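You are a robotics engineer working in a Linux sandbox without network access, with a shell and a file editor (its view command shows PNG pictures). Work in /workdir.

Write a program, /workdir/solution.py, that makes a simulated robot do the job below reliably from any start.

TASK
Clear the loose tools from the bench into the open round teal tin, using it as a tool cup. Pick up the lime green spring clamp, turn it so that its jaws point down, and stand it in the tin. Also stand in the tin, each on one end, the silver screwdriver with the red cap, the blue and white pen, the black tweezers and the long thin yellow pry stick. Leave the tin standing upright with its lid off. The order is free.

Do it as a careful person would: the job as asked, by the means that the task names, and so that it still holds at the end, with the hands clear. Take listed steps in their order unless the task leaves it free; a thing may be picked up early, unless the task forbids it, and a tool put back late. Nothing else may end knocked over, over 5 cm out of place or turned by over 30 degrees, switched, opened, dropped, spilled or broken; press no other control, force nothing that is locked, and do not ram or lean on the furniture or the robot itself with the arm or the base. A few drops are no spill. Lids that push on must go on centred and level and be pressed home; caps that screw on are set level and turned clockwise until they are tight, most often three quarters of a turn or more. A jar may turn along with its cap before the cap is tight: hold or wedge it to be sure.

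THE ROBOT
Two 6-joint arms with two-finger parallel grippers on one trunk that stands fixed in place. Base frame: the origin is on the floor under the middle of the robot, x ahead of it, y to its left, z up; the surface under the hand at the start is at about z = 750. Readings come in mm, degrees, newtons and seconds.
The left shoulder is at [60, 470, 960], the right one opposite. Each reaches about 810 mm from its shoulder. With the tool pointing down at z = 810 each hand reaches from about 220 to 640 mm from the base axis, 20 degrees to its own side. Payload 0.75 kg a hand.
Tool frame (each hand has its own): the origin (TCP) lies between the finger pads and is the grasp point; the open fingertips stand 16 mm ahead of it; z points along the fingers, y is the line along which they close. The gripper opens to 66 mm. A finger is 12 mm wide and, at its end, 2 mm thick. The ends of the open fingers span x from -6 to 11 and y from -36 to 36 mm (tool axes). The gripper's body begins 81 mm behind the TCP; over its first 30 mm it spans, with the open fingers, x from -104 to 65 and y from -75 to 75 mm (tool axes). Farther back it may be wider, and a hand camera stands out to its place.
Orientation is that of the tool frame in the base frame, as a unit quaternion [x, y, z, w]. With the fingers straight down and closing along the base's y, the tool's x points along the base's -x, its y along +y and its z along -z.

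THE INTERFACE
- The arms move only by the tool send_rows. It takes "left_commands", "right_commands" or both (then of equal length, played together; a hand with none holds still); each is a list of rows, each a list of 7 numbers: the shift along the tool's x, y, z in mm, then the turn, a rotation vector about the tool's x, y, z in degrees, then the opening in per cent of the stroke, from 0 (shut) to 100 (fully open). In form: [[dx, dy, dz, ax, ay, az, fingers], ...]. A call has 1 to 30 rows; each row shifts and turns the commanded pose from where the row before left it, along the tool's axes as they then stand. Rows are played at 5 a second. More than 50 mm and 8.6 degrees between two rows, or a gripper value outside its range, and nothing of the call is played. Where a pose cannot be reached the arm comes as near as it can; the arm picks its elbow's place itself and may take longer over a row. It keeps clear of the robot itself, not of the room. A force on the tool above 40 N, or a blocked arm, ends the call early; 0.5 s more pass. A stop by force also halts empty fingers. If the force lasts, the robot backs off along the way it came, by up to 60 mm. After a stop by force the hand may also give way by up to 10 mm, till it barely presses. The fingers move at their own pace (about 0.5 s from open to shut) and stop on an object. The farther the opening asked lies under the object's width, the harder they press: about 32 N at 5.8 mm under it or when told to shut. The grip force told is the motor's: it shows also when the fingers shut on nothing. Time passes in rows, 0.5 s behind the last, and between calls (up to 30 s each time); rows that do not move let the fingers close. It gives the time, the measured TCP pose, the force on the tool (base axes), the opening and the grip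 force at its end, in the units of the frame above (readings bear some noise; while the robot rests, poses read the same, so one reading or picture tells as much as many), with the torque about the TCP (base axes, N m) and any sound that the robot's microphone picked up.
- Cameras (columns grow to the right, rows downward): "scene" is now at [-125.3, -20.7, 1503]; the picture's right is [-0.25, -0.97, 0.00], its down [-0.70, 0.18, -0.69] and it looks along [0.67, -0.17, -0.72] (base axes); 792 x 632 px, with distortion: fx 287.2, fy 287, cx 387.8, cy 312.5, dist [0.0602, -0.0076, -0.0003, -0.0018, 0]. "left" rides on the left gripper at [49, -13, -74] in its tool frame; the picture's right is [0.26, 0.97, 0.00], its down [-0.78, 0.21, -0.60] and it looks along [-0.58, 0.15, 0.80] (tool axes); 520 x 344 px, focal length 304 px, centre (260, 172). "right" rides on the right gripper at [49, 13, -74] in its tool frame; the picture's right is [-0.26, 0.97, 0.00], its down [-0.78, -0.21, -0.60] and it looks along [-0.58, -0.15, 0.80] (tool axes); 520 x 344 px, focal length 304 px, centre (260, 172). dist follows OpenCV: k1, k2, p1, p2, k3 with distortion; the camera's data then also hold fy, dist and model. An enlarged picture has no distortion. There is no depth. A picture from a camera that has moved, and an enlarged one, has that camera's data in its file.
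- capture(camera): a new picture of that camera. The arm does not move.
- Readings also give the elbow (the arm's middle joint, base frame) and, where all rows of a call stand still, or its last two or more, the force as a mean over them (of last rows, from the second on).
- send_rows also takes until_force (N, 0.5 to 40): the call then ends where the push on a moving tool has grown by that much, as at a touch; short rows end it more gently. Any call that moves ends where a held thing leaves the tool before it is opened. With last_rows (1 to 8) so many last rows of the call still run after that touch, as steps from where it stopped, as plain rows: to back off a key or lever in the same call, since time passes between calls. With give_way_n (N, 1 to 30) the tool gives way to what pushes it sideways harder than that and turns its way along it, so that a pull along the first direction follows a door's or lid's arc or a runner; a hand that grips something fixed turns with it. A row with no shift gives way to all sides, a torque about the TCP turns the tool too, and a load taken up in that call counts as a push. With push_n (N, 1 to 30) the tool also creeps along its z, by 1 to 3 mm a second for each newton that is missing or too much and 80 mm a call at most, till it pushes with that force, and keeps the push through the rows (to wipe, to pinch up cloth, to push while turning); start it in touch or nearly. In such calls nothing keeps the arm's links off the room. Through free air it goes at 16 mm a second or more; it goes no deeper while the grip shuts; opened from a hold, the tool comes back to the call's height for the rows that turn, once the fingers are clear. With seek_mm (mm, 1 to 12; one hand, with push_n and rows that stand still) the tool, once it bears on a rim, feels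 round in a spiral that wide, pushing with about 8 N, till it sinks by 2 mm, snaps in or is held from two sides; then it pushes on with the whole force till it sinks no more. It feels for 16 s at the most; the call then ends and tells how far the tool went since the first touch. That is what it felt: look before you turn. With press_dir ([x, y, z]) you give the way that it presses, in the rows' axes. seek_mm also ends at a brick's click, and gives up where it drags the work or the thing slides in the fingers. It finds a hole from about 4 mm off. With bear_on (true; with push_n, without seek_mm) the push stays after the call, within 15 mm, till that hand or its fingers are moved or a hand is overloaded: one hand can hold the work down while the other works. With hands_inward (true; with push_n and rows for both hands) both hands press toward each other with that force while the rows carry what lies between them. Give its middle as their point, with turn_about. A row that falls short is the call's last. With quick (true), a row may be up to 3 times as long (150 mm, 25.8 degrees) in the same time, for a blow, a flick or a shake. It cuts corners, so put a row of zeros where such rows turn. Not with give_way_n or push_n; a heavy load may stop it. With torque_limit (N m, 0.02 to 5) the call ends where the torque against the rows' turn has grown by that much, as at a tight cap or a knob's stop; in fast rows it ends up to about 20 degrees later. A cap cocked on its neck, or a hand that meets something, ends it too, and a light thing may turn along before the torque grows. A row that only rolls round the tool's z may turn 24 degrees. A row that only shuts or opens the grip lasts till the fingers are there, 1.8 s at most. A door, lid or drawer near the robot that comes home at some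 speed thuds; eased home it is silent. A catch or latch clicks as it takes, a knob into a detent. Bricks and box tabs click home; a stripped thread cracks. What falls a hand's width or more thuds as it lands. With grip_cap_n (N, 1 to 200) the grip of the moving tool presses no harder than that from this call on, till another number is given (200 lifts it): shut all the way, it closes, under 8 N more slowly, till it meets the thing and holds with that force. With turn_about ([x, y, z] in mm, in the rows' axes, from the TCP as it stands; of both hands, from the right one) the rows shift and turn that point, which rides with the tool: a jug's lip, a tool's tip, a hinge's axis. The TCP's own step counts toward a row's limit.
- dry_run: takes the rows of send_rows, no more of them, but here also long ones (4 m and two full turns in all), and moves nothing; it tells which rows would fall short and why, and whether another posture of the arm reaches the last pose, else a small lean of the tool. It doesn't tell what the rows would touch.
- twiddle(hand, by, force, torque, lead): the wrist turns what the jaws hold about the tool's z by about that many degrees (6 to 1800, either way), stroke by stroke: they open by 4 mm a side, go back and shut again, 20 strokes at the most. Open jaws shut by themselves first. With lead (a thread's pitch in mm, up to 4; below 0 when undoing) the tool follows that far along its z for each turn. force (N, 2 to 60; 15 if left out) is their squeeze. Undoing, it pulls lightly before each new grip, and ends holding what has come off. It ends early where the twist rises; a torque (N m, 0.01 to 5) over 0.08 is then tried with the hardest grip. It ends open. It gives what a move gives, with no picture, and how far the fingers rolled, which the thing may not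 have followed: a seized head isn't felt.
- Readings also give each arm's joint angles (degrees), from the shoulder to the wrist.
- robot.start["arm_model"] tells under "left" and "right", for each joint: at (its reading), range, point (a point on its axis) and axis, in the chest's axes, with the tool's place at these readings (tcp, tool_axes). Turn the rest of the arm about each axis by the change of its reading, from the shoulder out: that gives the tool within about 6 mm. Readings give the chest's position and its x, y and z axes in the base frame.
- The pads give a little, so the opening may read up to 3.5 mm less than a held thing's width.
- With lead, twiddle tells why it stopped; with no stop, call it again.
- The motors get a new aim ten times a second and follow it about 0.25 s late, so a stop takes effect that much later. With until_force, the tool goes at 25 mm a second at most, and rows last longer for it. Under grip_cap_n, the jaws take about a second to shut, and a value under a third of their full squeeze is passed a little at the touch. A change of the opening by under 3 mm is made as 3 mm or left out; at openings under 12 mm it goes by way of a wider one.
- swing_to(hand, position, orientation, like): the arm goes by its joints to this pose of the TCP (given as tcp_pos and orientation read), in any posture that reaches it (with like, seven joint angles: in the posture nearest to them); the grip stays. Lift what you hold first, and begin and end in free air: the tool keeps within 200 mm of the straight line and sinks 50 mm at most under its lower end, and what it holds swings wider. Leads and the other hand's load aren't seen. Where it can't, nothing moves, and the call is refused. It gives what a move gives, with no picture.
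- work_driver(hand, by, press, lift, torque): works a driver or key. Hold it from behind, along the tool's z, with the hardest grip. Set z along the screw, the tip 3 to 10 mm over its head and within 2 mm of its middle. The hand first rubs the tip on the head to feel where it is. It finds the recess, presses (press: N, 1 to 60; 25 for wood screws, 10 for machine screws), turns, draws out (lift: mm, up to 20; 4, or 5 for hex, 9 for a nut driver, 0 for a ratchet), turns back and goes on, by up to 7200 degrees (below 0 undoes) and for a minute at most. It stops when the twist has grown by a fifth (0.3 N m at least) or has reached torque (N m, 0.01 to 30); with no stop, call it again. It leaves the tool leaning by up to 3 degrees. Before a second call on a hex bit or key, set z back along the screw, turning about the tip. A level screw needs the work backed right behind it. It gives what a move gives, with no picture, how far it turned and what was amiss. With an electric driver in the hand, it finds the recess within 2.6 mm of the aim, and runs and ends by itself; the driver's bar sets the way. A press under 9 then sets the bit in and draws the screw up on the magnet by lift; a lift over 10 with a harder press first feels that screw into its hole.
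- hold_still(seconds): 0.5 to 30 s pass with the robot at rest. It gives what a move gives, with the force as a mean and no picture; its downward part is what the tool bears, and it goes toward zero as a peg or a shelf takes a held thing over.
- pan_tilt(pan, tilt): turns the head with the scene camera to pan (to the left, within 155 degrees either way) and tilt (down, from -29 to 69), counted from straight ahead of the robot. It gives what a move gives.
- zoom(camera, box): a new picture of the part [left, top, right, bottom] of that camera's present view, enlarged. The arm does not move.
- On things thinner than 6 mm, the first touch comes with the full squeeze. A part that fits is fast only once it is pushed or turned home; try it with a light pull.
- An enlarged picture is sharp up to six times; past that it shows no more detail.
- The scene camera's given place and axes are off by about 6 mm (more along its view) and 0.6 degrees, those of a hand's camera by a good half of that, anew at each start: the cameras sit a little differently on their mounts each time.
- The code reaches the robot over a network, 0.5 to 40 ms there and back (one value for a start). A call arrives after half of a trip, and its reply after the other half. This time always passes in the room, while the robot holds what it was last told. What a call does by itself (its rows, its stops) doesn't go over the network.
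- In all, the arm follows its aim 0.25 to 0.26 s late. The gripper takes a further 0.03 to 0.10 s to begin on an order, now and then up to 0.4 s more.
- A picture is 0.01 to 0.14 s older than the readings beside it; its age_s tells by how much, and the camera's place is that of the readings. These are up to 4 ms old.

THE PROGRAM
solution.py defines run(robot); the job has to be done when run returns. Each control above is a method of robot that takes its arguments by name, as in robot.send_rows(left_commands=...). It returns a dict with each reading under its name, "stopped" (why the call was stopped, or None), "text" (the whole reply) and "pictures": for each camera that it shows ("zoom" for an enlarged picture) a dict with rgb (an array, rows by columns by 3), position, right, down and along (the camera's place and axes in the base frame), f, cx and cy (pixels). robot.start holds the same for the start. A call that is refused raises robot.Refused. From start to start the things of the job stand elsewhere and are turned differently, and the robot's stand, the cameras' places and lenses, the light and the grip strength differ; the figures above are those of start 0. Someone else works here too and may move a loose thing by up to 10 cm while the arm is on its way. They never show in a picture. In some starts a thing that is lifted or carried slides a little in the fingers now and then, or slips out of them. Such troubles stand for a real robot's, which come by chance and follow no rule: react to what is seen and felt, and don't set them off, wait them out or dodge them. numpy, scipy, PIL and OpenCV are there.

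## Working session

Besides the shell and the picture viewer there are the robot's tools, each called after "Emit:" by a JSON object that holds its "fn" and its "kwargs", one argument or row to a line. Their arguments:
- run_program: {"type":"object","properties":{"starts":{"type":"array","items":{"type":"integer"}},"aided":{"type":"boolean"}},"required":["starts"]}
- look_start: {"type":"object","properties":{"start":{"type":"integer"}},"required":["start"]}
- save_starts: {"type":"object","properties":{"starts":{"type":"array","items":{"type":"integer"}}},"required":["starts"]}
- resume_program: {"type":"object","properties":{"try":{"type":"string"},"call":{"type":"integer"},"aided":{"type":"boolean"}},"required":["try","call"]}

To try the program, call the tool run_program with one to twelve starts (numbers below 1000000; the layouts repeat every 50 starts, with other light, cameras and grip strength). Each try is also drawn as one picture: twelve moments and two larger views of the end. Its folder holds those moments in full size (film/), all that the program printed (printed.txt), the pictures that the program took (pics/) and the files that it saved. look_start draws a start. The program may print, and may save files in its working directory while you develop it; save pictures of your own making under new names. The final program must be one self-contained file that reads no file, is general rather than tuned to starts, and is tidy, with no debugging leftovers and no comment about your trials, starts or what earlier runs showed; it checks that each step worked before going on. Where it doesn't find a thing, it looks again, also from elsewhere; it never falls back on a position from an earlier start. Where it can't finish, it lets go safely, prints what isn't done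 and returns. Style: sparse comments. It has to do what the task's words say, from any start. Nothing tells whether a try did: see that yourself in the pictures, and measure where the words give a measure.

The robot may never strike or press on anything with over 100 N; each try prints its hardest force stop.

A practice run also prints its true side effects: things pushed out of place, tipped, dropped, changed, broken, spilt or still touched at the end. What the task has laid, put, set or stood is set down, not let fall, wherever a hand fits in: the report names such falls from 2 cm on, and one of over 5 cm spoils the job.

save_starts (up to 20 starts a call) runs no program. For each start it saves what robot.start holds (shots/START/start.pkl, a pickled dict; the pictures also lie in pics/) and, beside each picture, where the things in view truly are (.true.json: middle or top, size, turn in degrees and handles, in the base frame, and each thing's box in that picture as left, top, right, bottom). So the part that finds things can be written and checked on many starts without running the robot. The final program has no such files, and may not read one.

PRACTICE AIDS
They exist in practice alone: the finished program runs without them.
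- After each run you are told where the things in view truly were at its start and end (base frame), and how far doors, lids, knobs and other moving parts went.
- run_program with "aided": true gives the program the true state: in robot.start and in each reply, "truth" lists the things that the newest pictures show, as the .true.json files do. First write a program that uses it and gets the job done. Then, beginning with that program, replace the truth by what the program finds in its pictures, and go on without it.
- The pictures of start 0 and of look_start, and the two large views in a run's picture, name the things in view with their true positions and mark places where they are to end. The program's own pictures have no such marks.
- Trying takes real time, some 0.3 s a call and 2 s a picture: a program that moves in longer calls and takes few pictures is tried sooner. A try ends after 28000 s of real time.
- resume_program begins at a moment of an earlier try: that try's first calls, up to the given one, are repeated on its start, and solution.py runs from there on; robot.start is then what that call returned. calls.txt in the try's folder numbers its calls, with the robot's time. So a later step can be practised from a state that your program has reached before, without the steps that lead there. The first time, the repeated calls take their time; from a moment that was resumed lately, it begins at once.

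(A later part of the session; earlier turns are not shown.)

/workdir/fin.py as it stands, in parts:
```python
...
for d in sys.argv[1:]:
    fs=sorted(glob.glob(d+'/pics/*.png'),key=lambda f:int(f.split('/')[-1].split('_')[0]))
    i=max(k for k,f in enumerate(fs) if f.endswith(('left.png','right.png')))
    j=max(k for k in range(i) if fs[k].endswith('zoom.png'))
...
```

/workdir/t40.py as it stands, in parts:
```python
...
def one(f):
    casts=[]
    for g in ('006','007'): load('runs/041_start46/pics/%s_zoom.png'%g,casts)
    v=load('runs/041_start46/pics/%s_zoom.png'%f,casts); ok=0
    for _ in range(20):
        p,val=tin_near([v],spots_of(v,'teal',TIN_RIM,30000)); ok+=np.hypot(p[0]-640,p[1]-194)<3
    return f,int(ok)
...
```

View /workdir/v/a.png

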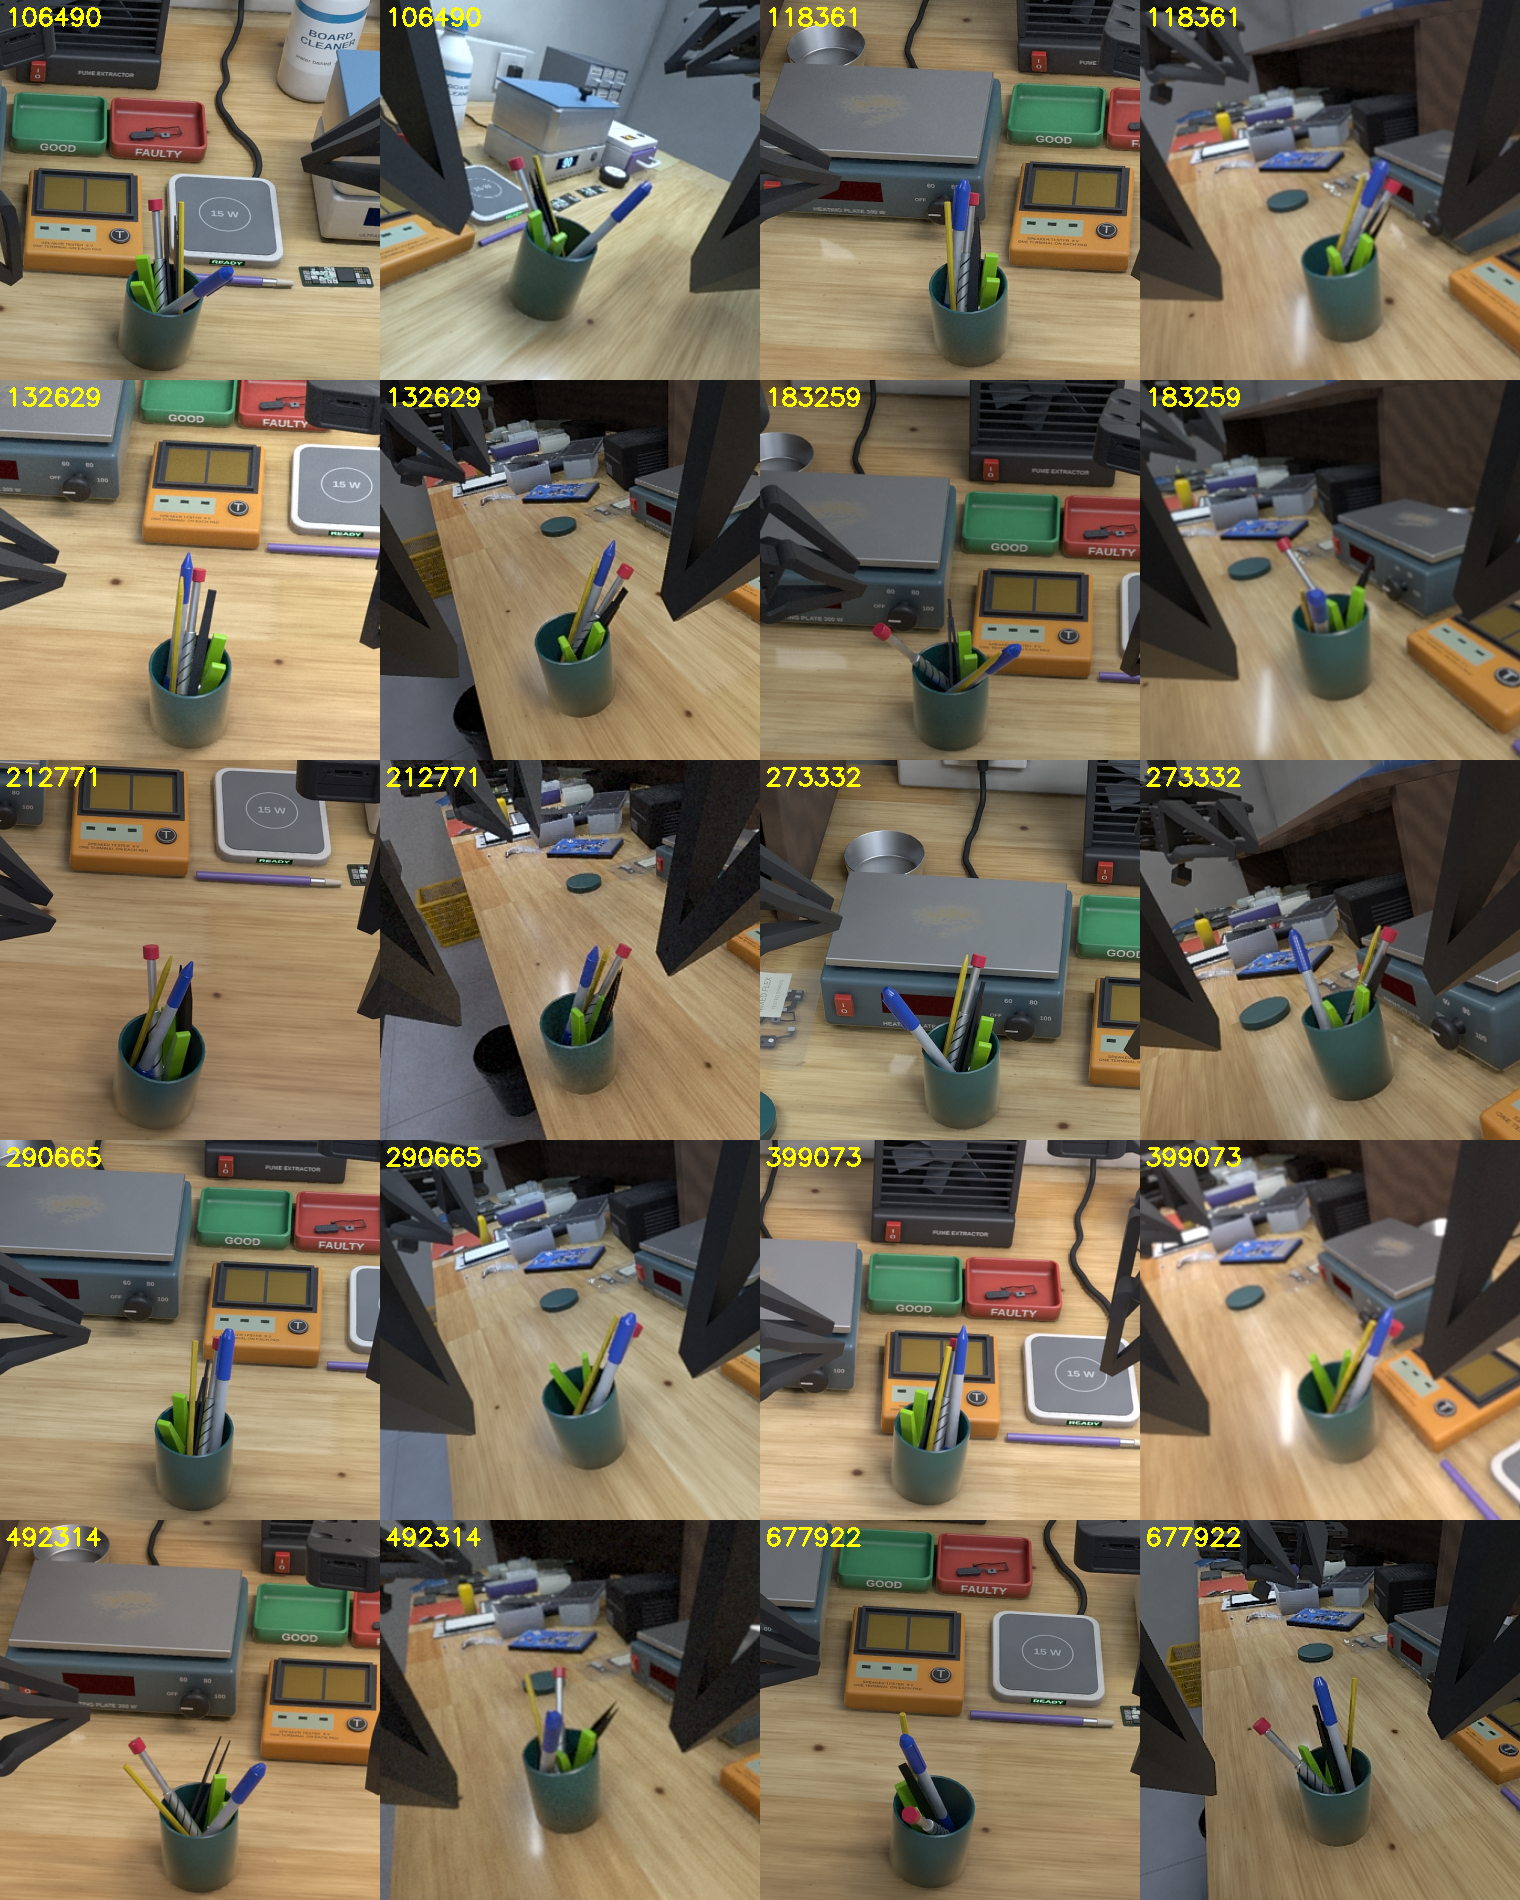

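```bash
cd /workdir && cat runs/053_start132629/printed.txt; echo ------; ls runs/053_start132629; echo; cat runs/053_start132629/calls.txt | cut -c1-220 | head -150
```

```text
clamp: it is not in the fingers
------
calls.txt
film
film.png
pics
printed.txt
solution.py

1 1.6 s send_rows
2 6.5 s send_rows
3 7.6 s pan_tilt
4 7.7 s capture
5 7.9 s zoom
6 8.1 s zoom
7 19.7 s send_rows
8 19.7 s capture
9 25.0 s send_rows
10 25.0 s capture
11 25.2 s zoom
12 25.4 s zoom
13 36.2 s send_rows
14 36.2 s capture
15 37.6 s send_rows
16 38.5 s send_rows
17 38.5 s capture
18 39.4 s send_rows
19 40.1 s send_rows
20 40.9 s send_rows
21 41.6 s send_rows
22 42.8 s send_rows
23 43.5 s send_rows
24 44.2 s send_rows
25 45.0 s send_rows
26 45.7 s send_rows
27 46.5 s send_rows
28 47.2 s send_rows
29 49.0 s send_rows
30 50.7 s send_rows
31 55.1 s send_rows
32 55.1 s capture
33 55.3 s zoom
34 55.5 s zoom
35 65.6 s send_rows
36 65.6 s capture
37 70.6 s send_rows
38 70.6 s capture
39 70.8 s zoom
40 71.0 s zoom
41 81.7 s send_rows
42 81.8 s capture
43 83.0 s send_rows
44 83.9 s send_rows
45 84.0 s capture
46 84.8 s send_rows
47 85.6 s send_rows
48 86.3 s send_rows
49 87.1 s send_rows
50 87.8 s send_rows
51 88.6 s send_rows
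52 89.3 s send_rows
53 90.0 s send_rows
54 91.2 s send_rows
55 92.0 s send_rows
56 92.7 s send_rows
57 93.4 s send_rows
58 94.2 s send_rows
59 94.9 s send_rows
60 95.7 s send_rows
61 96.4 s send_rows
62 97.2 s send_rows
63 98.9 s send_rows
64 100.7 s send_rows
65 107.2 s send_rows
66 108.6 s send_rows
67 108.6 s zoom
68 113.4 s send_rows
69 113.4 s capture
70 115.2 s send_rows
71 115.2 s zoom
72 115.4 s capture
73 117.7 s send_rows
74 118.4 s send_rows
75 118.5 s zoom
76 118.6 s capture
77 120.4 s send_rows
78 121.1 s send_rows
79 121.9 s send_rows
80 122.6 s send_rows
81 123.3 s send_rows
82 124.1 s send_rows
83 124.8 s send_rows
84 125.6 s send_rows
85 126.3 s send_rows
86 127.1 s send_rows
87 127.8 s send_rows
88 128.6 s send_rows
89 129.3 s send_rows
90 130.1 s send_rows
91 130.8 s send_rows
92 131.6 s send_rows
93 132.4 s send_rows
94 133.1 s send_rows
95 133.9 s send_rows
96 134.6 s send_rows
97 135.4 s send_rows
98 136.1 s send_rows
99 136.9 s send_rows
100 137.6 s send_rows
101 138.6 s send_rows
102 140.1 s send_rows
103 141.8 s send_rows
104 143.3 s send_rows
105 143.3 s zoom
106 144.0 s capture
107 149.1 s send_rows
108 155.0 s send_rows
109 155.1 s capture
110 155.3 s zoom
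111 155.5 s zoom
112 164.7 s send_rows
113 164.8 s capture
114 166.0 s send_rows
115 167.0 s send_rows
116 167.0 s capture
117 167.9 s send_rows
118 168.6 s send_rows
119 169.4 s send_rows
120 170.1 s send_rows
121 170.8 s send_rows
122 171.6 s send_rows
123 172.3 s send_rows
124 173.1 s send_rows
125 173.8 s send_rows
126 175.0 s send_rows
127 175.7 s send_rows
128 176.5 s send_rows
129 177.2 s send_rows
130 178.0 s send_rows
131 179.5 s send_rows
132 181.3 s send_rows
133 187.8 s send_rows
134 188.6 s send_rows
135 188.6 s zoom
136 193.4 s send_rows
137 193.4 s capture
138 195.8 s send_rows
139 195.8 s zoom
140 196.0 s capture
141 198.4 s send_rows
142 199.3 s send_rows
143 199.4 s zoom
144 199.6 s capture
145 201.6 s send_rows
146 202.3 s send_rows
147 203.0 s send_rows
148 203.8 s send_rows
149 204.5 s send_rows
150 205.3 s send_rows
```

```bash
cd /workdir && cat > /tmp/z.py <<'E'
import glob,cv2,numpy as np
rows=[]
spec={'399073':((0.45,0.72),(0.53,0.62)),'212771':((0.42,0.72),(0.53,0.67)),'290665':((0.52,0.72),(0.55,0.65)),'183259':((0.5,0.75),(0.5,0.62)),'677922':((0.45,0.72),(0.5,0.62))}
tiles=[]
for s,(c1,c2) in spec.items():
    d='runs/053_start'+s
    fs=sorted(glob.glob(d+'/pics/*.png'),key=lambda f:int(f.split('/')[-1].split('_')[0]))
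    i=max(k for k,f in enumerate(fs) if f.endswith(('left.png','right.png')))
    j=max(k for k in range(i) if fs[k].endswith('zoom.png'))
    for f,c in ((fs[j],c1),(fs[i],c2)):
        a=cv2.imread(f); h,w=a.shape[:2]
        a=a[:, (w-h)//2:(w+h)//2]
        if 'zoom' not in f: a=a[::-1,::-1]
        r=int(h*0.25); x,y=int(c[0]*h),int(c[1]*h)
        a=a[max(0,y-r):y+r,max(0,x-r):x+r]
        a=cv2.resize((255*(a/255.)**0.65).astype(np.uint8),(480,480),interpolation=cv2.INTER_CUBIC)
        cv2.putText(a,s,(5,25),0,0.8,(0,255,255),2); tiles.append(a)
while len(tiles)%4: tiles.append(np.zeros_like(tiles[0]))
cv2.imwrite('v/b.png',np.vstack([np.hstack(tiles[i:i+4]) for i in range(0,len(tiles),4)]))
d='runs/053_start132629'
fs=sorted(glob.glob(d+'/pics/*.png'),key=lambda f:int(f.split('/')[-1].split('_')[0]))
print([f.split('/')[-1] for f in fs[:26]])
t=[]
for f in fs[:24]:
    a=cv2.resize(cv2.imread(f),(400,290),interpolation=cv2.INTER_AREA)
    cv2.putText(a,f.split('/')[-1],(5,22),0,0.6,(0,255,255),2); t.append(a)
cv2.imwrite('v/c.png',np.vstack([np.hstack(t[i:i+4]) for i in range(0,24,4)]))
E
python /tmp/z.py; grep -n "not in the fingers" -B25 -A8 solution.py | head -120
```

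```text
['000_scene.png', '000_left.png', '000_right.png', '005_scene.png', '006_zoom.png', '007_zoom.png', '010_left.png', '013_scene.png', '014_zoom.png', '015_zoom.png', '018_left.png', '021_left.png', '039_scene.png', '040_zoom.png', '041_zoom.png', '044_left.png', '046_scene.png', '047_zoom.png', '048_zoom.png', '051_left.png', '054_left.png', '080_zoom.png', '083_right.png', '085_zoom.png', '086_right.png', '089_zoom.png']
1192-        for _ in range(3):
1193-            width, load = (arm.width, grasp.load()) if grasp else (66, None)
1194-            path = route(self.bench, arm.hand, arm.q, q, width, load, arm_balls(other.hand, other.q))
1195-            arrived = arm.follow(path, None if grasp else 66)
1196-            if grasp:
1197-                self.check_hold(arm)
1198-            if arrived:
1199-                return
1200-            arm.line(arm.p + 40 * UP, fresh=True)
1201-        raise Setback("the arm is hindered")
1202-
1203-    def park(self, arm):
1204-        if np.abs(arm.q - PARK).max() > 5:
1205-            self.travel(arm, PARK)
1206-            arm.resync()
1207-
1208-    def check_hold(self, arm):
1209-        """A tool lost over the tin is taken to be in it, until it is seen elsewhere."""
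1210-        if arm.width < 1.0:
1211-            tool, self.taken = self.taken[0].hanging(arm.p, arm.R), None
1212-            if np.linalg.norm((tool.foot - self.bench.tin)[:2]) < TIN_RADIUS:
1213-                tool.foot[2] = TIN_FLOOR
1214-                self.bench.standing[tool.name] = tool
1215-                self.unseen.add(tool.name)
1216-                self.lost.add(tool.name)
1217:            raise Setback("it is not in the fingers")
1218-
1219-    def photo(self, arm):
1220-        view = View(self.robot.capture(camera=arm.hand)["pictures"][arm.hand], self.casts[arm.hand])
1221-        view.hide_fingers(arm)
1222-        return view
1223-
1224-    def look_ahead(self):
1225-        """The head camera's error is taken to be the mean of the shifts at which the hands have found the tools."""
```

View /workdir/v/b.png

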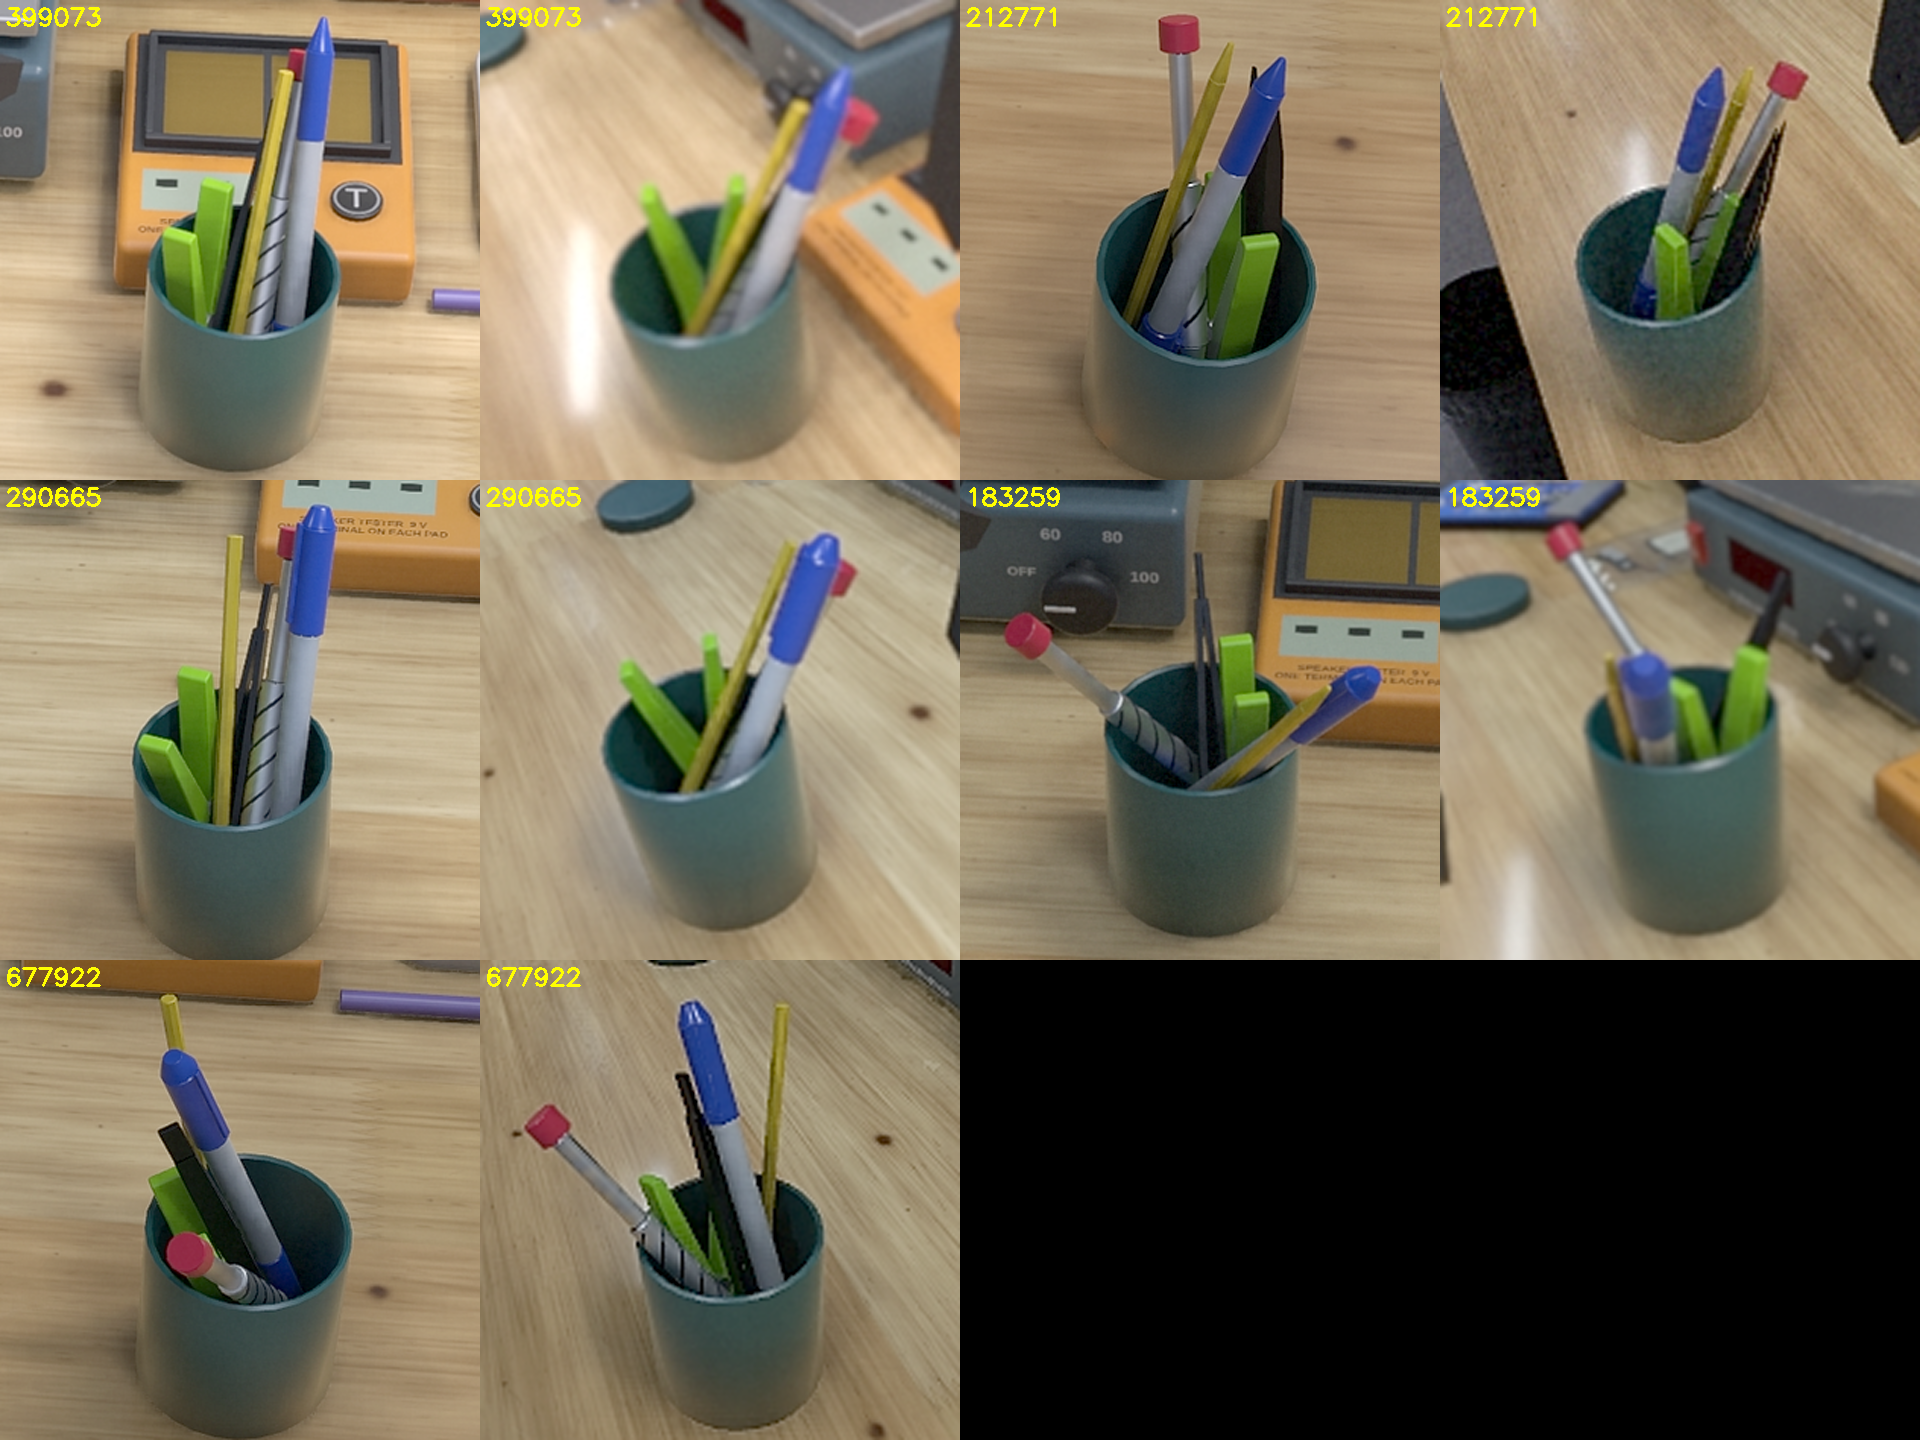

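View /workdir/v/c.png

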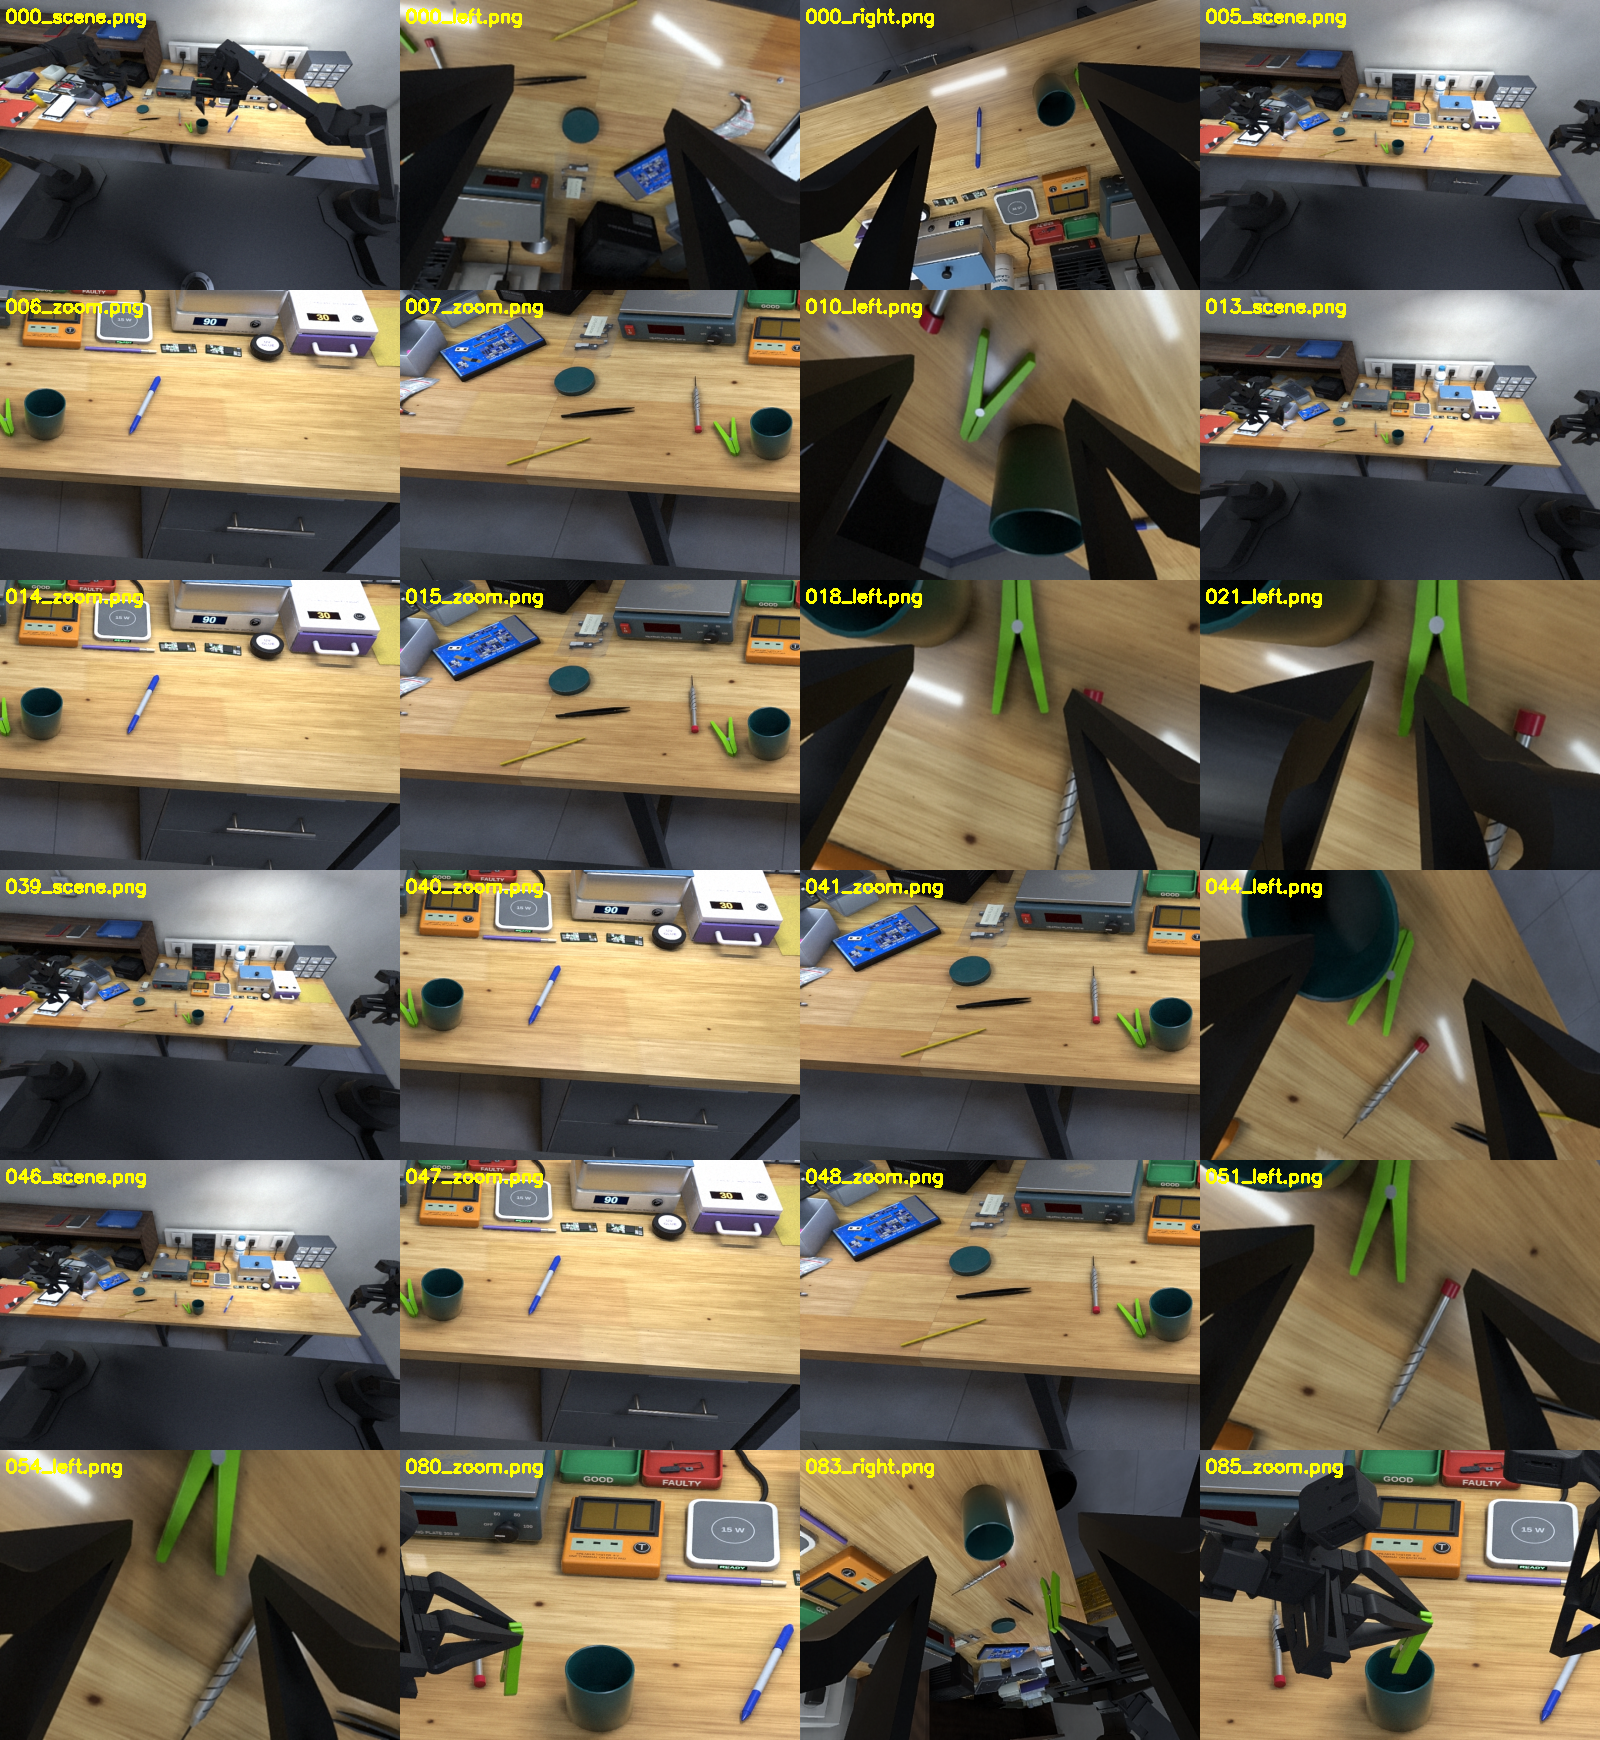

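```bash
cd /workdir && ls -d runs/049_* runs/05[0-3]_* | wc -l; for d in runs/049_* runs/05[0-3]_*; do md5sum < $d/solution.py; done | sort | uniq -c; for d in runs/049_* runs/05[0-3]_*; do [ -s $d/printed.txt ] && { echo "== $d"; cat $d/printed.txt; }; done; python -m py_compile solution.py && echo compiles; grep -nE "open\(|imwrite|pickle|truth|np\.load|np\.save" solution.py
```

```text
50
     50 97f422500d24edd825067e32afa5e9f5  -
== runs/049_start89234
clamp: it is out of reach that way
== runs/050_start9025
tweezers: it is out of reach that way
tweezers: it is out of reach that way
== runs/053_start132629
clamp: it is not in the fingers
== runs/053_start212771
clamp: it is out of reach that way
compiles
```

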